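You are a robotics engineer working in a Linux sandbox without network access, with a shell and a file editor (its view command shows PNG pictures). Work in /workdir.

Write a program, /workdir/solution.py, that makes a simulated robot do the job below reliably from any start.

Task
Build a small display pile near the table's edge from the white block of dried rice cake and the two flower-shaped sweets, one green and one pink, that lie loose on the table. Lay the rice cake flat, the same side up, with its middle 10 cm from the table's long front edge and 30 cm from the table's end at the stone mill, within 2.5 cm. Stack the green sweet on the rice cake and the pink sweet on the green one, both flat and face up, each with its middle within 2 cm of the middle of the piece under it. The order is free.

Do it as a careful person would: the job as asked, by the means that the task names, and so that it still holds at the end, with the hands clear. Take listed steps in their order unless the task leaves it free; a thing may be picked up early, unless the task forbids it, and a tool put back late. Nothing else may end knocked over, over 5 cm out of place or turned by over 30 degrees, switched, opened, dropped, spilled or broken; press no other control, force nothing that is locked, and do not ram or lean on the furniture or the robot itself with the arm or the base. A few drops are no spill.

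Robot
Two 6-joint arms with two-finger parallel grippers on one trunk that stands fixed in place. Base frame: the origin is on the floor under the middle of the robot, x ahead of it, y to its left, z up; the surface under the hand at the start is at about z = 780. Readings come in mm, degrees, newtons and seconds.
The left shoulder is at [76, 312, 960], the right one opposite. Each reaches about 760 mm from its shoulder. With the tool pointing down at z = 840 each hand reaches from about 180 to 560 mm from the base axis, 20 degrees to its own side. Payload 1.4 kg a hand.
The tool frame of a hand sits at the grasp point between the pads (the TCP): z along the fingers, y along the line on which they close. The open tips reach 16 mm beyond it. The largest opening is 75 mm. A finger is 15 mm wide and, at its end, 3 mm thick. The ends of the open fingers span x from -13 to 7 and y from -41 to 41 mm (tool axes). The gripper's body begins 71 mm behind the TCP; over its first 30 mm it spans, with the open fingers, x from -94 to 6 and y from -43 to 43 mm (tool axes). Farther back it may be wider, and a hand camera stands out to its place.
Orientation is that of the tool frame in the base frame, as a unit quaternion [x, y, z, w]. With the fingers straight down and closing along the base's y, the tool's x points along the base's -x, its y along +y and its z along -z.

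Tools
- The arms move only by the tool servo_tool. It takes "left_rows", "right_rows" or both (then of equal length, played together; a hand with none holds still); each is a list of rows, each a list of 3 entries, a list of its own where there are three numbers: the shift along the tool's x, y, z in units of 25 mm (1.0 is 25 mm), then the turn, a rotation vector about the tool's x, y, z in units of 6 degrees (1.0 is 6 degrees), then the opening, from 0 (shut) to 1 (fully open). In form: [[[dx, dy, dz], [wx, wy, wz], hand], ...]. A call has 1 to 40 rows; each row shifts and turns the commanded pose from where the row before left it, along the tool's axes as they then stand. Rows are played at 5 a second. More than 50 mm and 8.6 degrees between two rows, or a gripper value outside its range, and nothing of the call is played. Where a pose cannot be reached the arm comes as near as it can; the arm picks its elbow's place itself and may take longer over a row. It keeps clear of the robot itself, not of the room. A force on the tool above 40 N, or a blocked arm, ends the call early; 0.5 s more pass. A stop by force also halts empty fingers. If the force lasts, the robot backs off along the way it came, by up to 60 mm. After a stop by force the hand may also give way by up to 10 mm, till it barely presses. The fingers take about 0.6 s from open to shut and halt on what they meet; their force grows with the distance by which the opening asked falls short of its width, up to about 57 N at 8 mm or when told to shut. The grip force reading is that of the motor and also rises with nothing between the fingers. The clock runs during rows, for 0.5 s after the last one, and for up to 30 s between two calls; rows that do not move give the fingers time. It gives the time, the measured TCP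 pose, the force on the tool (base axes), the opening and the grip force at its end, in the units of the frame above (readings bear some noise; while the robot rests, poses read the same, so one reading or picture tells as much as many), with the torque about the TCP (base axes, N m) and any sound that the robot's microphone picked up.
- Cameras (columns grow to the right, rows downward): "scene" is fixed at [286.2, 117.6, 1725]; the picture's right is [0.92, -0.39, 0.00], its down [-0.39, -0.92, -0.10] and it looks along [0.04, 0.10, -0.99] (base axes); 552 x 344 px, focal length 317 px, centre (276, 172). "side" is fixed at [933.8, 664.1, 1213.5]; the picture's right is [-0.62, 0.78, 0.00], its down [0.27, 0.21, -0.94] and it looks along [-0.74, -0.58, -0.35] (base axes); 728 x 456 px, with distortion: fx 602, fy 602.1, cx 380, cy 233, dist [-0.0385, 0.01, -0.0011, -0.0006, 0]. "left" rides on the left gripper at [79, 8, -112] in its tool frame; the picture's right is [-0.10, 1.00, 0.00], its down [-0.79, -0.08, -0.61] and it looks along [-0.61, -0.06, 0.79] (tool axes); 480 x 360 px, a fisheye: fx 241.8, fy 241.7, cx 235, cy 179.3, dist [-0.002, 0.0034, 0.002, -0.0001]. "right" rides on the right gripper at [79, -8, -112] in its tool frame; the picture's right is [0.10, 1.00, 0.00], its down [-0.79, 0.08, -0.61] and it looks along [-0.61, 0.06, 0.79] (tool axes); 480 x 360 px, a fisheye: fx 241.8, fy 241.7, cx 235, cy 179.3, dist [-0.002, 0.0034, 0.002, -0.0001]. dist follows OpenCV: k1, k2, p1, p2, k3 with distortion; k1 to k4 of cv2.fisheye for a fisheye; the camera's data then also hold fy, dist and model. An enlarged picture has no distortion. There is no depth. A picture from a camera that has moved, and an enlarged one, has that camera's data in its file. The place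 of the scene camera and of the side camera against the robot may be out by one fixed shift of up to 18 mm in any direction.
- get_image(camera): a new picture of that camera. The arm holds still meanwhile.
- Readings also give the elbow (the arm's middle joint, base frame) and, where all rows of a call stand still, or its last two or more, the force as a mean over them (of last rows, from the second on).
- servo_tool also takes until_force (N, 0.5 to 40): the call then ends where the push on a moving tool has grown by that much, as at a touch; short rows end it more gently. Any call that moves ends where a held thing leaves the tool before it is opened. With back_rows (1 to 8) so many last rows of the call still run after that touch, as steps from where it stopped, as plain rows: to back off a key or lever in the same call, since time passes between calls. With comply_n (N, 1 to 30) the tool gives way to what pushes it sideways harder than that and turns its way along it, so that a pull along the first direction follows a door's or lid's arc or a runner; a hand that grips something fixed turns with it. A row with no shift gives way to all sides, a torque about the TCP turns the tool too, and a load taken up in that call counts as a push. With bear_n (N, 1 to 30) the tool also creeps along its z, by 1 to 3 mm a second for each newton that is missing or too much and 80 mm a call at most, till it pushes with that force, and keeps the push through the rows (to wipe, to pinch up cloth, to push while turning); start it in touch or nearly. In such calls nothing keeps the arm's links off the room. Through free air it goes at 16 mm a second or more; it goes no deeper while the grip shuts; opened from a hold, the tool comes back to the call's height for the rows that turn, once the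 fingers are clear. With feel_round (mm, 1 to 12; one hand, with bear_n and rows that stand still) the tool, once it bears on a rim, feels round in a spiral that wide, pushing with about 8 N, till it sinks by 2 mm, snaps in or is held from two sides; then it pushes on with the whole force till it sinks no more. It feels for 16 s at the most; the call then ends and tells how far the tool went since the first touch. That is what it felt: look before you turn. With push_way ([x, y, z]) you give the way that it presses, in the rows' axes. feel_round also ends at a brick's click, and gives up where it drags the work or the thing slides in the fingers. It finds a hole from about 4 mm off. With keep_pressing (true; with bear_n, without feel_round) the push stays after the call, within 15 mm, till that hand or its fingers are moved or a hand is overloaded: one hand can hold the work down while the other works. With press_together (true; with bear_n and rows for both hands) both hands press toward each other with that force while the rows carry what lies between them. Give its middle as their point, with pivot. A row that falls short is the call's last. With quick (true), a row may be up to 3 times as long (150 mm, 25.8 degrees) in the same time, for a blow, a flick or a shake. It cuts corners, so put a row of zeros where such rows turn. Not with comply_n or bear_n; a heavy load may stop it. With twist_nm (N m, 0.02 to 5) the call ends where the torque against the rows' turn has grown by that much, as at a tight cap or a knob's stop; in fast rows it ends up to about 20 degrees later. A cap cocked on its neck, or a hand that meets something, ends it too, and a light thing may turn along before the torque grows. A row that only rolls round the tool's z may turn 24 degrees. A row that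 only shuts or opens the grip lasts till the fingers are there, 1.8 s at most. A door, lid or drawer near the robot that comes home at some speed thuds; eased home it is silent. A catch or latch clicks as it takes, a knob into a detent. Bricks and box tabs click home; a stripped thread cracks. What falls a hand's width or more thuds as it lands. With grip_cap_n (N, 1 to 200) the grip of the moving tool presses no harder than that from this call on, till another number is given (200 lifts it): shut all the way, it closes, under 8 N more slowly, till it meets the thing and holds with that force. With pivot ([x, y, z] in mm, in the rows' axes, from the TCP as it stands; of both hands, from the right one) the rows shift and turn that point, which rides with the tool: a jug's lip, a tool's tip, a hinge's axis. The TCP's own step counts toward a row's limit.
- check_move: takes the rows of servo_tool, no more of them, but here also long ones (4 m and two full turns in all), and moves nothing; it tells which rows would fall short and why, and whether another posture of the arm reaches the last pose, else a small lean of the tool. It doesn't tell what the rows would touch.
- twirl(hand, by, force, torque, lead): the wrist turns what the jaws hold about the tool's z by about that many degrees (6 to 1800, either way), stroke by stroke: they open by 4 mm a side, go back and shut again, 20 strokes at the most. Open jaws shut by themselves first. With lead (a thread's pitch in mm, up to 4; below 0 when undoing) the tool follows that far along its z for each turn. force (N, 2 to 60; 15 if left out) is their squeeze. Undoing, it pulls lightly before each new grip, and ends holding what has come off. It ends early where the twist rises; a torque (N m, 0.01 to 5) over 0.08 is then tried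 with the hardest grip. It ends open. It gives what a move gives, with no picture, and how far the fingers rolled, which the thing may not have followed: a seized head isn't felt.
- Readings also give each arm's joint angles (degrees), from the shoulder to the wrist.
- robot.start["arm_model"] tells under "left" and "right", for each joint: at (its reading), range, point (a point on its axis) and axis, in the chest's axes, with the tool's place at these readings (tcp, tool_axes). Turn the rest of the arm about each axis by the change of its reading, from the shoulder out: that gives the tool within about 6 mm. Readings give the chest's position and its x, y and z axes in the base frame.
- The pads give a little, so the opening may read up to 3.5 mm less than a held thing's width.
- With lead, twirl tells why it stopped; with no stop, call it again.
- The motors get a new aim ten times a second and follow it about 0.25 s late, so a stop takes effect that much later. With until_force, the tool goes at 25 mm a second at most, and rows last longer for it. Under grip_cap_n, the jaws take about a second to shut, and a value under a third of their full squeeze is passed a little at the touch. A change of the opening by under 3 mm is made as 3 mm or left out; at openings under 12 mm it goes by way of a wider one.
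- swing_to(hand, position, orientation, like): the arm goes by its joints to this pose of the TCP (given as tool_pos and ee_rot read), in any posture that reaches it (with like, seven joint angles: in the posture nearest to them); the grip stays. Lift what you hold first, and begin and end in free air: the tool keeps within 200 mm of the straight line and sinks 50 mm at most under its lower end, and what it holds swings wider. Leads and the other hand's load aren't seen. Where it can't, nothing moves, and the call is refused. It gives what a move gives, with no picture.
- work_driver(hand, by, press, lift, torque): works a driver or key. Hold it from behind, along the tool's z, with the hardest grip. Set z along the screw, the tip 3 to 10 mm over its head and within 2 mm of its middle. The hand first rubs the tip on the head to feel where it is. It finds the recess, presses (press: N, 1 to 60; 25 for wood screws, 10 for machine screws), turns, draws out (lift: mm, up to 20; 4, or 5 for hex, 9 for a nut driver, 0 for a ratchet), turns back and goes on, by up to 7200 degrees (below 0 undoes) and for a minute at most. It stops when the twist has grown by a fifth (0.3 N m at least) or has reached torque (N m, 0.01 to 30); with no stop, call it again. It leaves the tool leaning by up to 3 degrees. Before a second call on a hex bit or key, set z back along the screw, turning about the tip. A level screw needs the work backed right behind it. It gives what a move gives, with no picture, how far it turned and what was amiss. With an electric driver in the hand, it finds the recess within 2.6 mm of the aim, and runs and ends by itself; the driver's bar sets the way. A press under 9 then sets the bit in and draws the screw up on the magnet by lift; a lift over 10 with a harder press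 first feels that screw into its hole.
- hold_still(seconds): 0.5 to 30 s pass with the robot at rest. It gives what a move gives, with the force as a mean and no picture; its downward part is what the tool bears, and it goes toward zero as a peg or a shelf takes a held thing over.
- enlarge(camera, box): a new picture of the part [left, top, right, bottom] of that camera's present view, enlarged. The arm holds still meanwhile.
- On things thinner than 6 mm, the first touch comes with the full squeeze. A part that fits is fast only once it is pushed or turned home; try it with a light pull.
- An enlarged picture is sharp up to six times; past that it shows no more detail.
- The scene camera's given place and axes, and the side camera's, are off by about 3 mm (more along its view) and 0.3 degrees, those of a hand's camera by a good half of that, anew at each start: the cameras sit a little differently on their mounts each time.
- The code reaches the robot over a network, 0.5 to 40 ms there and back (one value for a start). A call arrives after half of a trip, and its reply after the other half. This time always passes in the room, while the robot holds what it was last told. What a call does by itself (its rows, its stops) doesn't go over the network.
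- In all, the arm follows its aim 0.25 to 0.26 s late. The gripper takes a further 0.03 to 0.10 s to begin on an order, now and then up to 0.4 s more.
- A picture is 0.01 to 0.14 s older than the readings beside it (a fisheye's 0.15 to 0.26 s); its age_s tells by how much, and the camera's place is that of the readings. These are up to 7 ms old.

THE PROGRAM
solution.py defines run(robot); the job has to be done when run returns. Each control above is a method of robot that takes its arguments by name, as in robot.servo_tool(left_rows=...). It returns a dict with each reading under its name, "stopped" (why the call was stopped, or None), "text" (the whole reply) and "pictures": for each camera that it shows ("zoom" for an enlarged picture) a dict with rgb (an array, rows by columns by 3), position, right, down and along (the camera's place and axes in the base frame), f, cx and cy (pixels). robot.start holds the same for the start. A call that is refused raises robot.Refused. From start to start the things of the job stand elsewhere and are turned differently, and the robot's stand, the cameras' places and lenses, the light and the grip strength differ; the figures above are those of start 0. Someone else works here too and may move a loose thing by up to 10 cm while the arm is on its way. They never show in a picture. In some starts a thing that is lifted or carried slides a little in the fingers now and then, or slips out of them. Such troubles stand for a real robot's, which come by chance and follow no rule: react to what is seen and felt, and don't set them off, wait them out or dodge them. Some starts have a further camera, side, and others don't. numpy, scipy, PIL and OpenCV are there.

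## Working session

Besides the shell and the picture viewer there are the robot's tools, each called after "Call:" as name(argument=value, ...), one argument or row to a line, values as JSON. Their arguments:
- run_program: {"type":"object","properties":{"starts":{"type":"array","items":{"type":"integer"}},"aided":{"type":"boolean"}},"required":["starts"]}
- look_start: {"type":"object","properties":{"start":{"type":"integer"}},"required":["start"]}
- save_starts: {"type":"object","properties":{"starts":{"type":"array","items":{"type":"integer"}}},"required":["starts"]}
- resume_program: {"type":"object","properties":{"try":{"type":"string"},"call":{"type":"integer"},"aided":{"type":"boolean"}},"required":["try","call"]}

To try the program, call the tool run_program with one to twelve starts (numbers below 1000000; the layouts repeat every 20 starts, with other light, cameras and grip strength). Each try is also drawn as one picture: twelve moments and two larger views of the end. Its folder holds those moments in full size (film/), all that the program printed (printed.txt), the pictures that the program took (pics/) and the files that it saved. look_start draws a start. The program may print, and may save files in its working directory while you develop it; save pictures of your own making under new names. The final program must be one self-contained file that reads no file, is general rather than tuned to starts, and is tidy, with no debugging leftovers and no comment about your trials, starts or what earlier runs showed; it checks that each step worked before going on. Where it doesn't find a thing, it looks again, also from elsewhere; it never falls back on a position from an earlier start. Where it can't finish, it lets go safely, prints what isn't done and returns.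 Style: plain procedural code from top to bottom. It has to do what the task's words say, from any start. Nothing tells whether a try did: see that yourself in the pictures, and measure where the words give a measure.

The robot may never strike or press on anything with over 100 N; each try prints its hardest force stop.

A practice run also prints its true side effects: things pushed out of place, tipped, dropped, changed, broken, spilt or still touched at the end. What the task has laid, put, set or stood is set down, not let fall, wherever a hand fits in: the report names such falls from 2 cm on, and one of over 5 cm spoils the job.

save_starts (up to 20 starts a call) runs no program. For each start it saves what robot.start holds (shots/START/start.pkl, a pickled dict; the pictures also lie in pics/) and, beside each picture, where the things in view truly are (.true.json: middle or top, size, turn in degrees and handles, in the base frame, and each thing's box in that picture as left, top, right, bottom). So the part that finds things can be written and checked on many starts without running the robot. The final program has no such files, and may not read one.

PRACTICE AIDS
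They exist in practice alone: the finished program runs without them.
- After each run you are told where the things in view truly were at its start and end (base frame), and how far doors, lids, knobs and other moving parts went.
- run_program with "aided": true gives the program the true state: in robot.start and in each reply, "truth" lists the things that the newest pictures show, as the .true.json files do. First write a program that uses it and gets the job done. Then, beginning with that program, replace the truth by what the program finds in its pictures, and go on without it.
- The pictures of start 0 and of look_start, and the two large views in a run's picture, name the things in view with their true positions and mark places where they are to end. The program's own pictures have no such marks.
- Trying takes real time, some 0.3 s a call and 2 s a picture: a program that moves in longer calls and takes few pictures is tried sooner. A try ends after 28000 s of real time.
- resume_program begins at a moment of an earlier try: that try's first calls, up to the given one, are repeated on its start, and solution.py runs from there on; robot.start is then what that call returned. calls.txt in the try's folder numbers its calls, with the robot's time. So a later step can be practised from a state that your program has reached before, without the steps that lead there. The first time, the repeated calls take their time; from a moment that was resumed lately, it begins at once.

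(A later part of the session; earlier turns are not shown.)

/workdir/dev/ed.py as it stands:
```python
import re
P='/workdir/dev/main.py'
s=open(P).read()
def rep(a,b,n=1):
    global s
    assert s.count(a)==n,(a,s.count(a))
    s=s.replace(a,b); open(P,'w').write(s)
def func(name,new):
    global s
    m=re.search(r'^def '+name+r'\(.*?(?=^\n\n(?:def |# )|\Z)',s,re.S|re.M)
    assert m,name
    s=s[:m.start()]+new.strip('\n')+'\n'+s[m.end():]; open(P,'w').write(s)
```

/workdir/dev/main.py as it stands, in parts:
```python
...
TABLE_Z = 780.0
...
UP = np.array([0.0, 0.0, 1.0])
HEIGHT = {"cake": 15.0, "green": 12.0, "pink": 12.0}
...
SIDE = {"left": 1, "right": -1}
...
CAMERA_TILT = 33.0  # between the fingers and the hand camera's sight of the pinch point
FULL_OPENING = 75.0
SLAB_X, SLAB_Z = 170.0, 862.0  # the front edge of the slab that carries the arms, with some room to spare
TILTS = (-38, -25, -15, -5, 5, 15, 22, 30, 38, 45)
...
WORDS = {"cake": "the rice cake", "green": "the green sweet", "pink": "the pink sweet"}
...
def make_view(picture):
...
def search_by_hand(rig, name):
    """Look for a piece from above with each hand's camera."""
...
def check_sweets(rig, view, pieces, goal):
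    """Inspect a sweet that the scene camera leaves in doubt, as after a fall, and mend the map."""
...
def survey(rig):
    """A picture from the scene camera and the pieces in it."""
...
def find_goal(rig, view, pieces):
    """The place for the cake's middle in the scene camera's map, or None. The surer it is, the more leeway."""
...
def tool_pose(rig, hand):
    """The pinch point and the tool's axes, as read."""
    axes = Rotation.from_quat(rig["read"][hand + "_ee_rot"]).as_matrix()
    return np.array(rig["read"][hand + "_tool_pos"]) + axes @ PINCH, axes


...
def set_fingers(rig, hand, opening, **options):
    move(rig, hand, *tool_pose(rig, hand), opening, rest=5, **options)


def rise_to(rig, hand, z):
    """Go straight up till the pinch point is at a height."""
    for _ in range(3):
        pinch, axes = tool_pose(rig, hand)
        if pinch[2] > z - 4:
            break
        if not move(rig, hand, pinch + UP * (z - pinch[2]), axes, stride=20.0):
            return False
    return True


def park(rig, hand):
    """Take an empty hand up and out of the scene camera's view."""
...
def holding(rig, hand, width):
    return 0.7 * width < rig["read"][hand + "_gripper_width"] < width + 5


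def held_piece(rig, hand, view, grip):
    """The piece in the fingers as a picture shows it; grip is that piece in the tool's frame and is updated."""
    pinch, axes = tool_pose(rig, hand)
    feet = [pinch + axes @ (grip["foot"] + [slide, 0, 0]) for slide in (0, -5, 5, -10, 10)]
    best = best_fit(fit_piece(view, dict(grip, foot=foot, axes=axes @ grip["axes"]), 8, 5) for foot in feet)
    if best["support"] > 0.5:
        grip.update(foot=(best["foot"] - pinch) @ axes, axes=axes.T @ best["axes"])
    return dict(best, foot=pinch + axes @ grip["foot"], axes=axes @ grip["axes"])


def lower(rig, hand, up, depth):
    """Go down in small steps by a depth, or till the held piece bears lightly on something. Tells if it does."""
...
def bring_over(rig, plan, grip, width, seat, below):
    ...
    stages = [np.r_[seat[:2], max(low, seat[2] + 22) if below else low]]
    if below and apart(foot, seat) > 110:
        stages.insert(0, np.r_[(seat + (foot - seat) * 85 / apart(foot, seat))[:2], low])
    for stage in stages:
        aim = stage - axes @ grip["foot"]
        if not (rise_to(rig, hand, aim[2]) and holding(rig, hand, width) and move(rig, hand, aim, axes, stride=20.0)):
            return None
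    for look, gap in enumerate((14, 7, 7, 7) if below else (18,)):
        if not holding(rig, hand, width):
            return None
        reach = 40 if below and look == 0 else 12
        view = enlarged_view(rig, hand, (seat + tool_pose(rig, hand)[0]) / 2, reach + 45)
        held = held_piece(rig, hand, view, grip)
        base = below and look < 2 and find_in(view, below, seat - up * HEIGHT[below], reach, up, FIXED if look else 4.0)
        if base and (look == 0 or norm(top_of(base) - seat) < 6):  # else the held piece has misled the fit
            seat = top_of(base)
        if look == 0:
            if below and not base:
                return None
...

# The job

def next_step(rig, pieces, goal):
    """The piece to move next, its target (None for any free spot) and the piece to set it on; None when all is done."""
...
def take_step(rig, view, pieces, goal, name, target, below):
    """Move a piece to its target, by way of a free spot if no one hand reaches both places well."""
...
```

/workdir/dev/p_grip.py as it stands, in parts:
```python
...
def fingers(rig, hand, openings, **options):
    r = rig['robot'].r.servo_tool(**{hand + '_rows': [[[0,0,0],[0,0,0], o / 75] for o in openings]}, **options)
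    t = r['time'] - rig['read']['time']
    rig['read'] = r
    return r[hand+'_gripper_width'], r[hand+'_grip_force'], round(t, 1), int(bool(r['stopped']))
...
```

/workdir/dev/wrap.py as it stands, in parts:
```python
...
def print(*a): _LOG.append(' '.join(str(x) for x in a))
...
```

```bash
cd /workdir && ls runs | tail -30; ls runs/039_start3010; grep -l "held thing left" runs/03[2-9]*/calls.txt; grep -n "held thing left" -A3 -B2 runs/039_start3010/calls.txt | cut -c1-300; cat dev/wrap.py
```

```text
036_start1008
036_start1016
036_start1017
036_start1018
036_start1031
036_start2000
038_start1016
038_start3000
038_start3001
038_start3002
038_start3003
038_start3004
038_start3005
038_start3006
038_start3007
038_start3008
038_start3016
038_start3036
039_start3009
039_start3010
039_start3011
039_start3012
039_start3013
039_start3014
039_start3015
039_start3017
039_start3018
039_start3019
039_start3031
039_start3056
calls.txt
dbg.txt
film
film.png
fits.pkl
pics
printed.txt
solution.py


# ---- development logging ----
import pickle as _pk, traceback as _tb
_STACK = []; _LOG = []; _PICS = []; _run = run; _print = print
np.set_printoptions(suppress=True, precision=1, linewidth=200)
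def print(*a): _LOG.append(' '.join(str(x) for x in a))
def _short(x):
    if isinstance(x, dict):
        if 'foot' in x and 'name' in x:
            return f"{x['name']} {x['foot']} up{np.degrees(x['axes'][:2,2])} yaw{heading(x['axes'][:,0]):.0f} s{x.get('support',0):.2f} c{x.get('off_colour',0):.2f} d{int(x.get('dotted',0))}"
        if 'cost' in x: return str({k: (round(float(v),1) if k != 'hand' else v) for k, v in x.items()})
        return '{..}'
    if isinstance(x, (list, tuple)): return '[' + ', '.join(_short(y) for y in x) + ']'
    return str(x)
def _truth(r):
    return [(t['name'][:6], np.array(t['centre']), round(t.get('yaw', 0))) for t in r.get('truth', []) if 'cake' in t['name'] or 'sweet' in t['name']]
class _Robot:
    def __init__(s, r): s.r = r; s.start = r.start; s.Refused = r.Refused; s.n = 0; s.truth = None
    def __getattr__(s, k):
        def f(**a):
            out = getattr(s.r, k)(**a); s.n += 1
            if k == 'servo_tool':
                h = 'left' if 'left_rows' in a else 'right'
                print(f"#{s.n} t{out['time']} {h[0]} rows{len(a[h+'_rows'])} {np.array(out[h+'_tool_pos'])} F{out[h+'_wrist_force']} w{out[h+'_gripper_width']} g{out[h+'_grip_force']} j{np.round(out[h+'_joint angles']).astype(int).tolist()}", out['stopped'] or '', [l for l in out['text'].split('\n') if 'sound' in l or 'heard' in l or 'short' in l] or '')
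            else:
                print(f'#{s.n} {k}', a, _truth(out) or ''); s.truth = out.get('truth')
                for p in out.get('pictures', {}).values(): p['n'] = s.n
            return out
        return f
def _logged(name):
    fn = globals()[name]
    def g(*a, **k):
        _STACK.append(name); out = fn(*a, **k); _STACK.pop()
        if _STACK[-1:] == ['fits_at_any_slant']: return out
        keep = out
        if name == 'fits_at_any_slant': out = best_fit(out)
        print('  >', name, _short(out))
        if name in ('find_in', 'held_piece', 'fits_at_any_slant'):
            v = a[0] if name != 'held_piece' else a[2]
            _PICS.append(dict(fn=name, view={q: w for q, w in v.items() if q != 'tint'}, args=a[1:] if name != 'held_piece' else a[3:], out=out))
        return keep
    globals()[name] = g
for _n in ('find_in', 'held_piece', 'plan_carry', 'find_goal', 'end_by_hand', 'reach_round', 'bring_over', 'carry', 'free_spot', 'search_by_hand', 'next_step', 'well_seated', 'lower', 'ease_off', 'inspect', 'fits_at_any_slant', 'turn_over'):
    if _n in globals(): _logged(_n)
def run(robot):
    try: _run(_Robot(robot))
    except Exception: print(_tb.format_exc()); _print('CRASH', _tb.format_exc()[-400:])
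    open('dbg.txt', 'w').write('\n'.join(_LOG)); _pk.dump(_PICS, open('fits.pkl', 'wb'))
    _print(len(_LOG), 'lines;', _LOG[-1][:150])
```

```bash
cd /workdir && tail -5 runs/039_start3010/calls.txt | cut -c1-250; for f in $(grep -l "held thing left" runs/03[2-9]*/dbg.txt); do echo == $f; grep "held thing left" -A4 -B1 $f | cut -c1-210; done
```

```text
139 168.7 s servo_tool
140 172.4 s servo_tool
141 172.5 s get_image
142 173.2 s enlarge
143 173.8 s enlarge
== runs/032_start1008/dbg.txt
  > held_piece cake [329.3 -54.5 791.1] up[ 1.2 -1. ] yaw33 s0.76 c0.02 d0
#66 t82.1 l rows2 [324.8 -47.2 820.6] F[0.7, -1.5, 0.2] w27.4 g0.0 j[53, 41, 0, 86, 41, 90, -4] stopped in row 2 (left hand): the held thing left the tool; the commanded pose is now the measured one 
  > bring_over None
  > carry False
#67 t83.2 l rows3 [323.3 -44.7 848.7] F[3.1, -3.7, -1.7] w8.7 g0.0 j[53, 39, 0, 82, 47, 90, -4]  
#68 t84.1 l rows2 [323.  -44.6 854.5] F[0.4, -0.8, -2.1] w0.0 g45.5 j[53, 38, 0, 81, 48, 90, -4]  
== runs/033_start1016/dbg.txt
#117 t148.6 r rows2 [417.6 -95.4 818.3] F[-1.8, -2.2, -0.3] w50.9 g3.3 j[30, 35, 0, 96, 45, 105, 83]  
#118 t150.4 r rows2 [420.7 -95.3 818.9] F[-1.5, -0.3, 0.1] w20.8 g0.0 j[30, 34, 0, 96, 43, 105, 82] stopped in row 1 (right hand): the held thing left the tool; the commanded pose is now the measured one 
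  > bring_over None
  > carry False
#119 t151.6 r rows3 [418.2 -96.6 848. ] F[3.9, 3.0, -1.1] w0.0 g0.1 j[30, 32, 0, 93, 50, 105, 82]  
#120 t152.5 r rows2 [418.3 -96.6 855.5] F[0.3, -0.6, -2.1] w0.0 g0.0 j[30, 31, 0, 92, 52, 105, 82]  
== runs/033_start1017/dbg.txt
#17 t23.2 r rows6 [253.9 143.8 800.6] F[0.3, 1.8, 0.7] w57.3 g2.1 j[67, 52, 0, 70, 49, 104, 58]  
#18 t25.1 r rows3 [252.8 138.2 826.2] F[-1.3, -3.2, 0.0] w39.3 g0.2 j[66, 50, 0, 66, 56, 103, 57] stopped in row 3 (right hand): the held thing left the tool; the commanded pose is now the measured one 
  > bring_over None
  > carry False
#19 t27.4 r rows3 [250.9 137.4 848.7] F[5.3, 11.2, -0.9] w0.0 g42.1 j[67, 50, 0, 62, 61, 103, 57]  
#20 t28.4 r rows2 [251.  135.5 852.8] F[-0.4, -0.6, -1.8] w0.0 g42.5 j[67, 50, 0, 62, 62, 103, 57]  
== runs/033_start1018/dbg.txt
#38 t44.0 l rows6 [382.8 192.6 795.3] F[-1.0, 0.7, 1.2] w54.8 g2.4 j[23, 30, 0, 111, 42, 114, 86]  
#39 t45.9 l rows3 [378.2 193.  823. ] F[-1.2, 0.8, 0.1] w36.0 g0.0 j[23, 27, 0, 108, 49, 114, 86] stopped in row 3 (left hand): the held thing left the tool; the commanded pose is now the measured one 
  > bring_over None
  > carry False
#40 t47.0 l rows3 [376.3 195.8 850.1] F[2.1, -2.3, -1.8] w17.8 g0.1 j[23, 24, 0, 105, 55, 114, 85]  
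#41 t47.9 l rows2 [376.9 195.5 855.8] F[3.7, -1.5, -1.7] w0.0 g0.0 j[23, 23, 0, 105, 56, 114, 85]  
== runs/034_start1031/dbg.txt
#18 t21.6 l rows3 [316.  139.2 820.2] F[-0.9, -0.2, -2.7] w57.5 g1.6 j[31, 15, 0, 125, 29, 97, 36]  
#19 t24.1 l rows2 [317.3 138.5 830.6] F[-0.5, -0.1, 1.2] w28.0 g0.1 j[31, 14, 0, 124, 31, 97, 35] stopped in row 2 (left hand): the held thing left the tool; the commanded pose is now the measured one 
  > bring_over None
  > carry False
#20 t25.4 l rows3 [314.9 139.1 852.4] F[-0.7, 1.5, -2.2] w3.8 g0.0 j[31, 11, 0, 122, 37, 97, 36]  
#21 t27.3 l rows7 [300.3 152.8 936.3] F[2.6, -0.3, -1.2] w0.0 g36.1 j[32, 1, 0, 113, 54, 90, 0]  
== runs/035_start2000/dbg.txt
#20 t24.3 l rows3 [481.3 123.3 819.2] F[1.7, -0.2, -3.0] w53.6 g10.6 j[24, 40, 0, 87, 37, 105, 45]  
#21 t26.7 l rows2 [483.5 123.9 838.8] F[-4.1, 1.4, -0.7] w24.0 g0.1 j[24, 38, 0, 85, 40, 104, 45] stopped in row 2 (left hand): the held thing left the tool; the commanded pose is now the measured one 
  > bring_over None
  > carry False
#22 t27.7 l rows2 [480.2 123.5 848.5] F[4.2, -1.6, -1.6] w8.4 g0.1 j[24, 38, 0, 84, 43, 104, 45]  
#23 t28.6 l rows2 [480.  123.8 853.1] F[-0.7, 1.0, -2.0] w0.4 g0.1 j[24, 38, 0, 83, 44, 104, 45]  
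--
#57 t67.3 l rows6 [519.2 191.1 802.8] F[-0.6, -0.7, 2.5] w54.8 g3.3 j[14, 40, 0, 93, 23, 98, 22]  
#58 t69.4 l rows3 [512.4 192.7 824.2] F[-3.2, 1.1, -0.6] w33.6 g0.1 j[14, 38, 0, 91, 29, 98, 22] stopped in row 3 (left hand): the held thing left the tool; the commanded pose is now the measured one 
  > bring_over None
  > carry False
#59 t70.5 l rows3 [509.9 192.  847.7] F[-0.2, 0.2, -2.1] w15.6 g0.0 j[14, 36, 0, 88, 35, 98, 22]  
#60 t71.5 l rows2 [509.7 193.  853.5] F[-0.1, 0.0, -3.5] w0.0 g43.6 j[14, 36, 0, 87, 36, 98, 22]  
== runs/035_start2008/dbg.txt
#17 t20.5 l rows6 [290.4 213.5 794.3] F[-1.3, 0.5, 0.6] w51.2 g3.7 j[22, 11, 0, 138, 23, 102, 40]  
#18 t23.3 l rows3 [286.6 215.5 826.4] F[0.1, 0.2, 0.2] w23.6 g0.1 j[22, 6, 0, 135, 33, 102, 40] stopped in row 3 (left hand): the held thing left the tool; the commanded pose is now the measured one 
  > bring_over None
  > carry False
#19 t24.4 l rows3 [284.7 215.5 853.3] F[1.1, -0.1, -0.7] w0.0 g0.1 j[22, 2, 0, 132, 40, 102, 40]  
#20 t26.3 l rows7 [264.  225.1 937.9] F[0.7, -0.4, -1.7] w0.0 g0.0 j[21, -15, 0, 126, 55, 91, 0]  
== runs/038_start3036/dbg.txt
#38 t42.0 l rows6 [399.2 200.3 804.1] F[-2.6, 0.0, 1.2] w51.1 g3.5 j[24, 20, 0, 126, 16, 118, 63]  
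#39 t44.4 l rows3 [395.6 201.5 834.1] F[-0.6, 0.2, -0.1] w28.4 g0.2 j[24, 16, 0, 123, 24, 118, 63] stopped in row 3 (left hand): the held thing left the tool; the commanded pose is now the measured one 
  > bring_over None
  > carry False
#40 t46.0 l rows2 [393.2 203.3 850.8] F[3.4, -3.9, -1.7] w0.0 g0.2 j[23, 14, 0, 121, 29, 118, 63]  
#41 t48.5 l rows10 [343.8 220.  937.8] F[-0.4, -0.6, -1.5] w0.0 g0.1 j[16, -14, 0, 130, 32, 90, 0]  
== runs/039_start3010/dbg.txt
#101 t123.3 r rows2 [233.3  22.6 825.9] F[0.2, 0.9, -1.3] w31.6 g7.1 j[60, 24, 0, 111, 31, 96, 34]  
#102 t125.6 r rows4 [262.6 -19.8 826.2] F[-2.2, -3.1, 0.0] w9.2 g0.1 j[53, 19, 0, 119, 27, 96, 37] stopped in row 4 (right hand): the held thing left the tool; the commanded pose is now the measured one 
  > bring_over None
  > carry False
#103 t126.7 r rows3 [260.4 -22.9 851.1] F[0.5, 0.1, -2.8] w0.0 g43.7 j[53, 16, 0, 116, 33, 96, 37]  
#104 t127.7 r rows2 [260.1 -22.6 855.4] F[0.5, -1.0, -1.6] w0.0 g43.9 j[53, 16, 0, 116, 34, 96, 37]  
```

```bash
cd /workdir/dev && cp main.py main_039.py && python - <<'E'
from ed import *
rep('''FULL_OPENING = 75.0
''','''FULL_OPENING, EMPTY_OPENING = 75.0, 8.0
''')
rep('''def held_piece(rig, hand, view, grip):''','''def has_slipped(rig, hand, width):
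    """Whether the piece has left the fingers. In doubt they get time, since a gentle grip shuts slowly."""
    if holding(rig, hand, width) and not rig["read"]["stopped"]:
        return False
    rig["read"] = rig["robot"].hold_still(seconds=3)
    return rig["read"][hand + "_gripper_width"] < EMPTY_OPENING


def held_piece(rig, hand, view, grip):''')
rep('''    if not holding(rig, hand, width):
        return False
    if over:''','''    if has_slipped(rig, hand, width):
        return False
    if over:''')
rep('''stride=20.0)
        if not holding(rig, hand, width):
            return False
    lower(rig, hand, UP, 55)''','''stride=20.0)
        if has_slipped(rig, hand, width):
            return False
    lower(rig, hand, UP, 55)''')
rep('''# The job

''','''def let_go(rig, hand):
    """Set down whatever a hand holds, right where it is, and park the hand."""
    if rig["opening"][hand] == 0 and rig["read"][hand + "_gripper_width"] > EMPTY_OPENING:
        lower(rig, hand, UP, tool_pose(rig, hand)[0][2] - TABLE_Z)
        set_fingers(rig, hand, FULL_OPENING)
    park(rig, hand)


# The job

''')
s=open('main.py').read()
i=s.index('def run(robot):')
s=s[:i]+'''def build_pile(rig):
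    """Map the table and take the next step, till the pile stands. Gives what kept it from that, or None."""
    goal, setbacks = None, []
    for _ in range(24):
        if len(setbacks) == 3:
            break
        view, pieces = survey(rig)
        if pieces and goal is None:
            goal = find_goal(rig, view, pieces)
        if not pieces or goal is None:
            setbacks.append("the table's edges weren't found" if pieces else "the rice cake wasn't found")
            continue
        check_sweets(rig, view, pieces, goal)
        rig["expected"].update({name: piece["foot"] for name, piece in pieces.items()})
        step = next_step(rig, pieces, goal)
        if step is None:
            return None
        name = step[0]
        piece = pieces.get(name) or search_by_hand(rig, name)
        if not piece:
            setbacks.append(WORDS[name] + " wasn't found")
        elif take_step(rig, view, dict(pieces, **{name: piece}), goal, *step):
            setbacks.clear()
        else:
            setbacks.append("no hand reaches " + WORDS[name])
    return setbacks[-1] if setbacks else "the pieces didn't stay where they were put"


def run(robot):
    rig = {"robot": robot, "read": robot.start, "seated": set(), "expected": {}, "cake_moves": 0, "leeway": 0,
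           "opening": {hand: FULL_OPENING for hand in SIDE},
           "drift": {hand: np.zeros(3) for hand in SIDE}, "failed": {name: [] for name in HEIGHT},
           "lenses": {camera: make_view(robot.start["pictures"][camera]) for camera in ("scene", *SIDE)}}
    for hand in SIDE:
        pinch, axes = tool_pose(rig, hand)
        lens = rig["lenses"][hand]
        lens["position"], lens["axes"] = (lens["position"] - pinch) @ axes, axes.T @ lens["axes"]
    for hand in SIDE:
        park(rig, hand)

    try:
        trouble = build_pile(rig)
    except robot.Refused as refusal:
        trouble = f"the robot refused a call ({refusal})"
        for hand in SIDE:
            let_go(rig, hand)

    print(f"The pile isn't finished: {trouble}." if trouble else "The pile is built.")
    for name in HEIGHT:
        if name not in rig["seated"]:
            print("Not set in its place:", WORDS[name])
'''
open('main.py','w').write(s)
E
cat build.sh; diff main_039.py main.py | head -120; cd .. && sh dev/build.sh; python -c "import ast;ast.parse(open('solution.py').read())"; awk 'length>120' dev/main.py
```

```text
#!/bin/bash
cd /workdir; cat dev/main.py $1 dev/wrap.py > solution.py; python -m py_compile solution.py && wc -l dev/main.py
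41c41
< FULL_OPENING = 75.0
---
> FULL_OPENING, EMPTY_OPENING = 75.0, 8.0
761a762,769
> def has_slipped(rig, hand, width):
>     """Whether the piece has left the fingers. In doubt they get time, since a gentle grip shuts slowly."""
>     if holding(rig, hand, width) and not rig["read"]["stopped"]:
>         return False
>     rig["read"] = rig["robot"].hold_still(seconds=3)
>     return rig["read"][hand + "_gripper_width"] < EMPTY_OPENING
> 
> 
870c878
<     if not holding(rig, hand, width):
---
>     if has_slipped(rig, hand, width):
895c903
<         if not holding(rig, hand, width):
---
>         if has_slipped(rig, hand, width):
902a911,918
> def let_go(rig, hand):
>     """Set down whatever a hand holds, right where it is, and park the hand."""
>     if rig["opening"][hand] == 0 and rig["read"][hand + "_gripper_width"] > EMPTY_OPENING:
>         lower(rig, hand, UP, tool_pose(rig, hand)[0][2] - TABLE_Z)
>         set_fingers(rig, hand, FULL_OPENING)
>     park(rig, hand)
> 
> 
952,963c968,969
< def run(robot):
<     rig = {"robot": robot, "read": robot.start, "seated": set(), "expected": {}, "cake_moves": 0, "leeway": 0,
<            "opening": {hand: FULL_OPENING for hand in SIDE},
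<            "drift": {hand: np.zeros(3) for hand in SIDE}, "failed": {name: [] for name in HEIGHT},
<            "lenses": {camera: make_view(robot.start["pictures"][camera]) for camera in ("scene", *SIDE)}}
<     for hand in SIDE:
<         pinch, axes = tool_pose(rig, hand)
<         lens = rig["lenses"][hand]
<         lens["position"], lens["axes"] = (lens["position"] - pinch) @ axes, axes.T @ lens["axes"]
<     for hand in SIDE:
<         park(rig, hand)
< 
---
> def build_pile(rig):
>     """Map the table and take the next step, till the pile stands. Gives what kept it from that, or None."""
978,979c984
<             print("The pile is built.")
<             return
---
>             return None
988c993,1015
<     print("The pile isn't finished:", setbacks[-1] if setbacks else "the pieces didn't stay where they were put")
---
>     return setbacks[-1] if setbacks else "the pieces didn't stay where they were put"
> 
> 
> def run(robot):
>     rig = {"robot": robot, "read": robot.start, "seated": set(), "expected": {}, "cake_moves": 0, "leeway": 0,
>            "opening": {hand: FULL_OPENING for hand in SIDE},
>            "drift": {hand: np.zeros(3) for hand in SIDE}, "failed": {name: [] for name in HEIGHT},
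>            "lenses": {camera: make_view(robot.start["pictures"][camera]) for camera in ("scene", *SIDE)}}
>     for hand in SIDE:
>         pinch, axes = tool_pose(rig, hand)
>         lens = rig["lenses"][hand]
>         lens["position"], lens["axes"] = (lens["position"] - pinch) @ axes, axes.T @ lens["axes"]
>     for hand in SIDE:
>         park(rig, hand)
> 
>     try:
>         trouble = build_pile(rig)
>     except robot.Refused as refusal:
>         trouble = f"the robot refused a call ({refusal})"
>         for hand in SIDE:
>             let_go(rig, hand)
> 
>     print(f"The pile isn't finished: {trouble}." if trouble else "The pile is built.")
1018 dev/main.py
```

Call:
run_program(
  starts=[1017,2000,3010,3036],
)

```text
start 1017: the program ran to its end; ended at 139 s after 120 calls; force stops 0; side effects: none; picture: runs/040_start1017/film.png
truly, at the start (base frame, mm): dried rice cake middle [257.0, 144.0, 787.0], turned -81.0 degrees; table front strip top [360.0, 280.0, 780.0], turned -90.0 degrees; pressed sugar sweet middle [419.0, -1.0, 786.0], turned 132.0 degrees; pressed sugar sweet middle [277.0, 58.0, 786.0], turned -104.0 degrees; tin lid middle [580.0, -170.0, 859.0], turned -98.0 degrees; soybean tin middle [580.0, -170.0, 822.0], turned -98.0 degrees; teaspoon middle [515.0, 80.0, 787.0], turned -84.0 degrees; wooden paddle middle [525.0, 282.0, 784.0], turned -86.0 degrees; kitchen timer dial middle [610.0, 190.0, 828.0], turned to 0.0 degrees (shut 0.0, open 355.0); kitchen timer middle [610.0, 190.0, 797.0], turned -90.0 degrees; tin lid middle [580.0, -380.0, 859.0], turned -98.0 degrees; tin lid middle [605.0, 360.0, 859.0], turned -98.0 degrees; soybean flour tin middle [580.0, -380.0, 822.0], turned -98.0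 degrees; matcha tin middle [605.0, 360.0, 822.0], turned -98.0 degrees; induction plate heat dial middle [689.0, 40.0, 817.0], turned to 210.0 degrees (shut 210.0, open 0.0)
truly, at the end (base frame, mm): dried rice cake middle [316.0, -166.0, 787.0], turned -78.0 degrees; table front strip top [360.0, 280.0, 780.0], turned -90.0 degrees; pressed sugar sweet middle [316.0, -164.0, 801.0], turned 119.0 degrees; pressed sugar sweet middle [316.0, -165.0, 814.0], turned -133.0 degrees; tin lid middle [580.0, -380.0, 859.0], turned -98.0 degrees; kitchen scale tare button middle [582.0, 461.0, 799.0], slid to -0.0 (shut 0.0, open 2.0); soybean flour tin middle [580.0, -380.0, 822.0], turned -98.0 degrees; wooden paddle middle [525.0, 282.0, 784.0], turned -86.0 degrees; kitchen scale middle [665.0, 520.0, 789.0], turned -87.0 degrees
truly, parts that move: kitchen timer dial turns from 0 (shut) to 355 (open) degrees: 0 at the start, 0 to 0 on the way, 0 at the end; induction plate heat dial turns from 210 (shut) to 0 (open) degrees: 210 at the start, 210 to 210 on the way, 210 at the end; kitchen scale tare button slides from 0 (shut) to 2 (open) mm: -0 at the start, -0 to -0 on the way, -0 at the end
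183 lines; The pile is built.

start 2000: the program ran to its end; ended at 146 s after 128 calls; force stops 0; side effects: none; picture: runs/040_start2000/film.png
truly, at the start (base frame, mm): dried rice cake middle [491.0, 127.0, 787.0], turned 112.0 degrees; table front strip top [460.0, 380.0, 780.0], turned -90.0 degrees; pressed sugar sweet middle [529.0, -61.0, 786.0], turned 80.0 degrees; pressed sugar sweet middle [505.0, 36.0, 786.0], turned 40.0 degrees; teaspoon middle [615.0, 180.0, 787.0], turned -84.0 degrees; tin lid middle [680.0, -70.0, 859.0], turned -98.0 degrees; tin lid middle [680.0, -280.0, 859.0], turned -98.0 degrees; soybean tin middle [680.0, -70.0, 822.0], turned -98.0 degrees; wooden paddle middle [625.0, 382.0, 784.0], turned -86.0 degrees; soybean flour tin middle [680.0, -280.0, 822.0], turned -98.0 degrees; kitchen timer dial middle [710.0, 290.0, 828.0], turned to 0.0 degrees (shut 0.0, open 355.0); kitchen timer middle [710.0, 290.0, 797.0], turned -90.0 degrees
truly, at the end (base frame, mm): dried rice cake middle [428.0, -69.0, 787.0], turned 43.0 degrees; table front strip top [460.0, 380.0, 780.0], turned -90.0 degrees; pressed sugar sweet middle [423.0, -67.0, 801.0], turned 87.0 degrees; pressed sugar sweet middle [422.0, -68.0, 814.0], turned 26.0 degrees; wooden paddle middle [625.0, 382.0, 784.0], turned -86.0 degrees
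truly, parts that move: kitchen timer dial turns from 0 (shut) to 355 (open) degrees: 0 at the start, 0 to 0 on the way, 0 at the end; kitchen scale tare button slides from 0 (shut) to 2 (open) mm: -0 at the start, -0 to -0 on the way, -0 at the end
194 lines; The pile is built.

start 3010: the program ran to its end; ended at 145 s after 129 calls; force stops 0; side effects: none; picture: runs/040_start3010/film.png
truly, at the start (base frame, mm): dried rice cake middle [260.0, 99.0, 787.0], turned -34.0 degrees; table front strip top [360.0, 330.0, 780.0], turned -90.0 degrees; pressed sugar sweet middle [375.0, -5.0, 786.0], turned 86.0 degrees; pressed sugar sweet middle [248.0, 20.0, 786.0], turned 172.0 degrees; teaspoon middle [515.0, 130.0, 787.0], turned -84.0 degrees; tin lid middle [580.0, -120.0, 859.0], turned -98.0 degrees; wooden paddle middle [525.0, 332.0, 784.0], turned -86.0 degrees; soybean tin middle [580.0, -120.0, 822.0], turned -98.0 degrees; kitchen timer dial middle [610.0, 240.0, 828.0], turned to 0.0 degrees (shut 0.0, open 355.0); tin lid middle [580.0, -330.0, 859.0], turned -98.0 degrees; kitchen timer middle [610.0, 240.0, 797.0], turned -90.0 degrees; soybean flour tin middle [580.0, -330.0, 822.0], turned -98.0 degrees; induction plate heat dial middle [689.0, 90.0, 817.0], turned to 210.0 degrees (shut 210.0, open 0.0); tin lid middle [605.0, 410.0, 859.0], turned -98.0 degrees; matcha tin middle [605.0, 410.0, 822.0], turned -98.0 degrees
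truly, at the end (base frame, mm): dried rice cake middle [315.0, -110.0, 787.0], turned -72.0 degrees; table front strip top [360.0, 330.0, 780.0], turned -90.0 degrees; pressed sugar sweet middle [315.0, -109.0, 801.0], turned 86.0 degrees; pressed sugar sweet middle [315.0, -107.0, 814.0], turned 162.0 degrees; kitchen scale tare button middle [582.0, 510.0, 799.0], slid to -0.0 (shut 0.0, open 2.0); tin lid middle [605.0, 410.0, 859.0], turned -98.0 degrees; tin lid middle [580.0, -330.0, 859.0], turned -98.0 degrees; wooden paddle middle [525.0, 332.0, 784.0], turned -86.0 degrees; matcha tin middle [605.0, 410.0, 822.0], turned -98.0 degrees; soybean flour tin middle [580.0, -330.0, 822.0], turned -98.0 degrees; kitchen scale middle [665.0, 570.0, 789.0], turned -87.0 degrees
truly, parts that move: kitchen timer dial turns from 0 (shut) to 355 (open) degrees: 0 at the start, 0 to 0 on the way, 0 at the end; induction plate heat dial turns from 210 (shut) to 0 (open) degrees: 210 at the start, 210 to 210 on the way, 210 at the end; kitchen scale tare button slides from 0 (shut) to 2 (open) mm: -0 at the start, -0 to -0 on the way, -0 at the end
194 lines; The pile is built.

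start 3036: the program ran to its end; ended at 228 s after 198 calls; force stops 0; side effects: none; picture: runs/040_start3036/film.png
truly, at the start (base frame, mm): dried rice cake middle [403.0, 211.0, 787.0], turned 133.0 degrees; table front strip top [460.0, 330.0, 780.0], turned -90.0 degrees; pressed sugar sweet middle [472.0, 80.0, 786.0], turned 56.0 degrees; pressed sugar sweet middle [415.0, 99.0, 786.0], turned -119.0 degrees; teaspoon middle [615.0, 130.0, 787.0], turned -84.0 degrees; wooden paddle middle [625.0, 332.0, 784.0], turned -86.0 degrees; kitchen timer dial middle [710.0, 240.0, 828.0], turned to 0.0 degrees (shut 0.0, open 355.0); kitchen timer middle [710.0, 240.0, 797.0], turned -90.0 degrees; tin lid middle [680.0, -120.0, 859.0], turned -98.0 degrees; tin lid middle [705.0, 410.0, 859.0], turned -98.0 degrees
truly, at the end (base frame, mm): dried rice cake middle [426.0, -117.0, 787.0], turned 41.0 degrees; table front strip top [460.0, 330.0, 780.0], turned -90.0 degrees; pressed sugar sweet middle [429.0, -115.0, 801.0], turned 12.0 degrees; pressed sugar sweet middle [427.0, -115.0, 814.0], turned -168.0 degrees
truly, parts that move: kitchen timer dial turns from 0 (shut) to 355 (open) degrees: 0 at the start, 0 to 0 on the way, 0 at the end; kitchen scale tare button slides from 0 (shut) to 2 (open) mm: -0 at the start, -0 to -0 on the way, -0 at the end; induction plate heat dial turns from 210 (shut) to 0 (open) degrees: 210 at the start, 210 to 210 on the way, 210 at the end
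302 lines; The pile is built.
```

```bash
cd /workdir && python dev/score.py 040; for f in $(grep -l "held thing left" runs/040*/dbg.txt); do echo == $f; grep "held thing left" -A5 -B1 $f | cut -c1-210; done
cat > dev/p_refuse.py <<'E'


_once = [0]
_hp, _lg = held_piece, let_go
def held_piece(rig, hand, view, grip):
    if not _once[0]:
        _once[0] = 1
        rig["robot"].servo_tool(left_rows=[[[9, 0, 0], [0, 0, 0], 1]])
    return _hp(rig, hand, view, grip)
def let_go(rig, hand):
    _lg(rig, hand)
    if hand == "right":
        print("again", build_pile(rig))
E
sh dev/build.sh dev/p_refuse.py
```

```text
1017 cake:r15 green:r15 pink:r15 None 
2000 cake:l22 green:r22 pink:l22 None 
3010 cake:r15 green:r15 pink:r15 None 
3036 EBH cake:l30 cake:r15!R! cake:l30 green:r30 pink:r22 None 
1018 dev/main.py
```

Call:
run_program(
  starts=[3015],
)

```text
start 3015: the program ran to its end; ended at 217 s after 190 calls; force stops 0; side effects: none; picture: runs/041_start3015/film.png
truly, at the start (base frame, mm): dried rice cake middle [407.0, 151.0, 787.0], turned 59.0 degrees; table front strip top [360.0, 330.0, 780.0], turned -90.0 degrees; pressed sugar sweet middle [467.0, -80.0, 786.0], turned 37.0 degrees; pressed sugar sweet middle [269.0, 16.0, 786.0], turned -159.0 degrees; tin lid middle [580.0, -120.0, 859.0], turned -98.0 degrees; soybean tin middle [580.0, -120.0, 822.0], turned -98.0 degrees; tin lid middle [580.0, -330.0, 859.0], turned -98.0 degrees; teaspoon middle [515.0, 130.0, 787.0], turned -84.0 degrees; wooden paddle middle [525.0, 332.0, 784.0], turned -86.0 degrees; tin lid middle [605.0, 410.0, 859.0], turned -98.0 degrees; kitchen scale tare button middle [582.0, 510.0, 799.0], slid to -0.0 (shut 0.0, open 2.0); soybean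 flour tin middle [580.0, -330.0, 822.0], turned -98.0 degrees; matcha tin middle [605.0, 410.0, 822.0], turned -98.0 degrees; kitchen timer dial middle [610.0, 240.0, 828.0], turned to 0.0 degrees (shut 0.0, open 355.0); small dish middle [708.0, -230.0, 792.0], turned -90.0 degrees; kitchen timer middle [610.0, 240.0, 797.0], turned -90.0 degrees
truly, at the end (base frame, mm): dried rice cake middle [323.0, -117.0, 787.0], turned 106.0 degrees; table front strip top [360.0, 330.0, 780.0], turned -90.0 degrees; pressed sugar sweet middle [327.0, -114.0, 801.0], turned 18.0 degrees; pressed sugar sweet middle [328.0, -112.0, 814.0], turned 162.0 degrees; tin lid middle [580.0, -330.0, 859.0], turned -98.0 degrees; kitchen scale tare button middle [582.0, 510.0, 799.0], slid to -0.0 (shut 0.0, open 2.0); tin lid middle [605.0, 410.0, 859.0], turned -98.0 degrees; soybean flour tin middle [580.0, -330.0, 822.0], turned -98.0 degrees; wooden paddle middle [525.0, 332.0, 784.0], turned -86.0 degrees; matcha tin middle [605.0, 410.0, 822.0], turned -98.0 degrees; kitchen scale middle [665.0, 570.0, 789.0], turned -87.0 degrees
truly, parts that move: kitchen scale tare button slides from 0 (shut) to 2 (open) mm: -0 at the start, -0 to -0 on the way, -0 at the end; kitchen timer dial turns from 0 (shut) to 355 (open) degrees: 0 at the start, 0 to 0 on the way, 0 at the end; induction plate heat dial turns from 210 (shut) to 0 (open) degrees: 210 at the start, 210 to 210 on the way, 210 at the end
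279 lines; The pile isn't finished: the robot refused a call (row 1 steps farther than a row can; nothing moved).
```

```bash
cd /workdir && grep -n "carry\|lower\|again" runs/041_start3015/dbg.txt | cut -c1-160 | head -20; awk '/reach_round cake/{f=1} f{print; n++} n>34{exit}' runs/041_start3015/dbg.txt | cut -c1-150; cp dev/main.py solution.py; cmp dev/main.py solution.py && echo clean
```

```text
13:  > plan_carry {'yaw': -30.5, 'tilt': 15.0, 'place_tilt': 15.0, 'approach': 15.0, 'cost': 1.7, 'hand': 'left', 'place_yaw': -58.1, 'lift': 24.2}
51:  > lower True
70:  > plan_carry {'yaw': -58.3, 'tilt': 15.0, 'place_tilt': 15.0, 'approach': 15.0, 'cost': 0.8, 'hand': 'left', 'place_yaw': -58.3, 'lift': 16.4}
79:  > carry False
95:  > plan_carry {'yaw': -62.8, 'tilt': 15.0, 'place_tilt': 15.0, 'approach': 15.0, 'cost': 4.2, 'hand': 'right', 'place_yaw': 18.0, 'lift': 18.4}
145:  > lower True
147:  > carry True
161:  > plan_carry {'yaw': 37.0, 'tilt': 15.0, 'place_tilt': 15.0, 'approach': 15.0, 'cost': 0.4, 'hand': 'right', 'place_yaw': 18.0, 'lift': 20.2}
199:  > lower False
206:  > carry True
218:  > plan_carry {'yaw': 56.5, 'tilt': 15.0, 'place_tilt': 15.0, 'approach': 15.0, 'cost': 0.4, 'hand': 'right', 'place_yaw': 18.1, 'lift': 20.0}
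262:  > lower False
269:  > carry True
278:again None
  > reach_round cake [409.3 147.5 782.5] up[-1.8  2.3] yaw60 s0.79 c0.08 d0
#17 t19.6 l rows6 [406.  147.7 801.9] F[0.8, 0.6, 2.0] w51.6 g3.3 j[23, 28, 0, 112, 23, 87, -6]  
#18 t20.7 l rows3 [398.  150.  814.3] F[4.8, -1.9, -2.9] w51.6 g3.7 j[23, 26, 0, 111, 27, 87, -6]  
#19 t21.6 l rows2 [398.  150.  826.8] F[0.7, 0.3, -2.9] w51.6 g2.9 j[23, 25, 0, 110, 30, 87, -6]  
#20 t25.3 l rows16 [ 329.3 -123.8  834.6] F[-5.1, 8.0, -0.3] w51.6 g3.0 j[57, 50, 0, 67, 45, 89, 0]  
#21 enlarge {'camera': 'left', 'box': [145, 46, 313, 214]} 
#22 t26.7 l rows4 [ 329.4 -123.7  834.2] F[-2.1, 4.8, 0.8] w51.6 g3.5 j[57, 50, 0, 67, 45, 89, 0]  
#23 t28.0 l rows4 [ 328.7 -123.8  831.6] F[-0.5, 3.0, -0.8] w51.6 g3.8 j[57, 50, 0, 67, 45, 89, 0]  
#24 t29.3 l rows4 [ 329.3 -124.9  831.2] F[0.5, -0.3, 1.5] w51.6 g3.0 j[57, 50, 0, 67, 45, 89, 0]  
#25 t30.6 l rows4 [ 329.7 -125.2  831. ] F[-0.3, 0.1, 1.1] w51.6 g3.2 j[57, 50, 0, 67, 44, 89, 0]  
#26 t31.9 l rows4 [ 329.1 -124.5  828.6] F[-0.2, 1.3, 0.6] w51.6 g3.5 j[57, 50, 0, 67, 44, 89, 0]  
#27 t33.3 l rows4 [ 329.7 -125.4  827.7] F[-0.7, -0.2, 1.1] w51.6 g3.4 j[57, 50, 0, 67, 44, 89, 0]  
#28 t34.6 l rows4 [ 329.5 -125.   824.9] F[-0.3, 1.5, 0.0] w51.6 g3.2 j[57, 50, 0, 68, 43, 89, 0]  
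#29 t35.9 l rows4 [ 329.7 -125.   824.5] F[0.3, 0.5, 1.0] w51.6 g3.5 j[57, 50, 0, 68, 43, 89, 0]  
#30 t37.2 l rows4 [ 329.5 -125.3  821.3] F[0.8, 0.2, 1.6] w51.6 g3.5 j[57, 51, 0, 68, 43, 89, 0]  
#31 t38.5 l rows4 [ 328.8 -125.1  819.1] F[0.3, -0.1, 1.9] w51.6 g3.0 j[57, 51, 0, 68, 42, 89, 0]  
#32 t39.9 l rows4 [ 329.1 -124.8  817.8] F[-0.2, 0.7, 2.0] w51.6 g3.0 j[57, 51, 0, 69, 42, 89, 0]  
#33 t41.2 l rows4 [ 328.9 -124.5  815.1] F[0.1, -0.5, 1.3] w51.6 g3.4 j[57, 51, 0, 69, 42, 89, 0]  
#34 t42.5 l rows4 [ 328.6 -124.5  813.7] F[-0.3, -1.1, 1.8] w51.6 g2.8 j[57, 51, 0, 69, 41, 89, 0]  
#35 t43.8 l rows4 [ 328.3 -124.6  812. ] F[-1.3, 1.9, 1.6] w51.6 g3.1 j[57, 51, 0, 69, 41, 89, 0]  
#36 t45.1 l rows4 [ 328.5 -124.8  811.5] F[-0.6, -0.7, 3.2] w51.6 g3.4 j[57, 51, 0, 69, 41, 89, 0]  
#37 t46.5 l rows4 [ 329.  -125.5  809.8] F[0.1, 0.0, 1.9] w51.6 g3.0 j[57, 51, 0, 69, 40, 89, 0]  
#38 t47.8 l rows4 [ 329.3 -125.6  809.3] F[-0.2, -0.9, 2.2] w51.6 g3.3 j[57, 51, 0, 69, 40, 89, 0]  
#39 t49.1 l rows4 [ 329.4 -125.7  809. ] F[0.2, -0.6, 3.7] w51.6 g3.3 j[57, 52, 0, 69, 40, 89, 0]  
  > lower True
#40 t51.4 l rows6 [ 330.  -125.3  809.8] F[0.0, 0.5, 0.1] w74.8 g0.0 j[57, 51, 0, 69, 40, 89, 0]  
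#41 t52.7 l rows4 [ 327.5 -121.4  831.9] F[-3.4, 4.8, -1.8] w74.8 g0.0 j[57, 51, 0, 65, 47, 89, 0]  
#42 t53.9 l rows3 [ 328.2 -122.9  857.3] F[-0.7, 0.2, -2.0] w74.8 g0.1 j[57, 50, 0, 61, 52, 89, 0]  
#43 t55.4 l rows4 [ 313.3 -100.9  943.5] F[6.5, -9.7, 2.4] w74.8 g0.1 j[58, 41, 0, 57, 65, 90, 0]  
#44 t59.1 l rows16 [ 276.9  517.1 1003.4] F[-1.1, -2.7, -0.4] w74.8 g0.1 j[-46, 17, 0, 79, 83, 89, -1]  
#45 t60.0 r rows2 [ 281.2 -520.4 1000.2] F[-3.8, 3.4, -1.3] w75.0 g0.1 j[-45, 19, 0, 78, 83, 90, 0]  
#46 get_image {'camera': 'scene'} 
#47 enlarge {'camera': 'scene', 'box': [147, 226, 211, 290]} 
  > find_in None
#48 enlarge {'camera': 'scene', 'box': [216, 117, 280, 181]} 
clean
```

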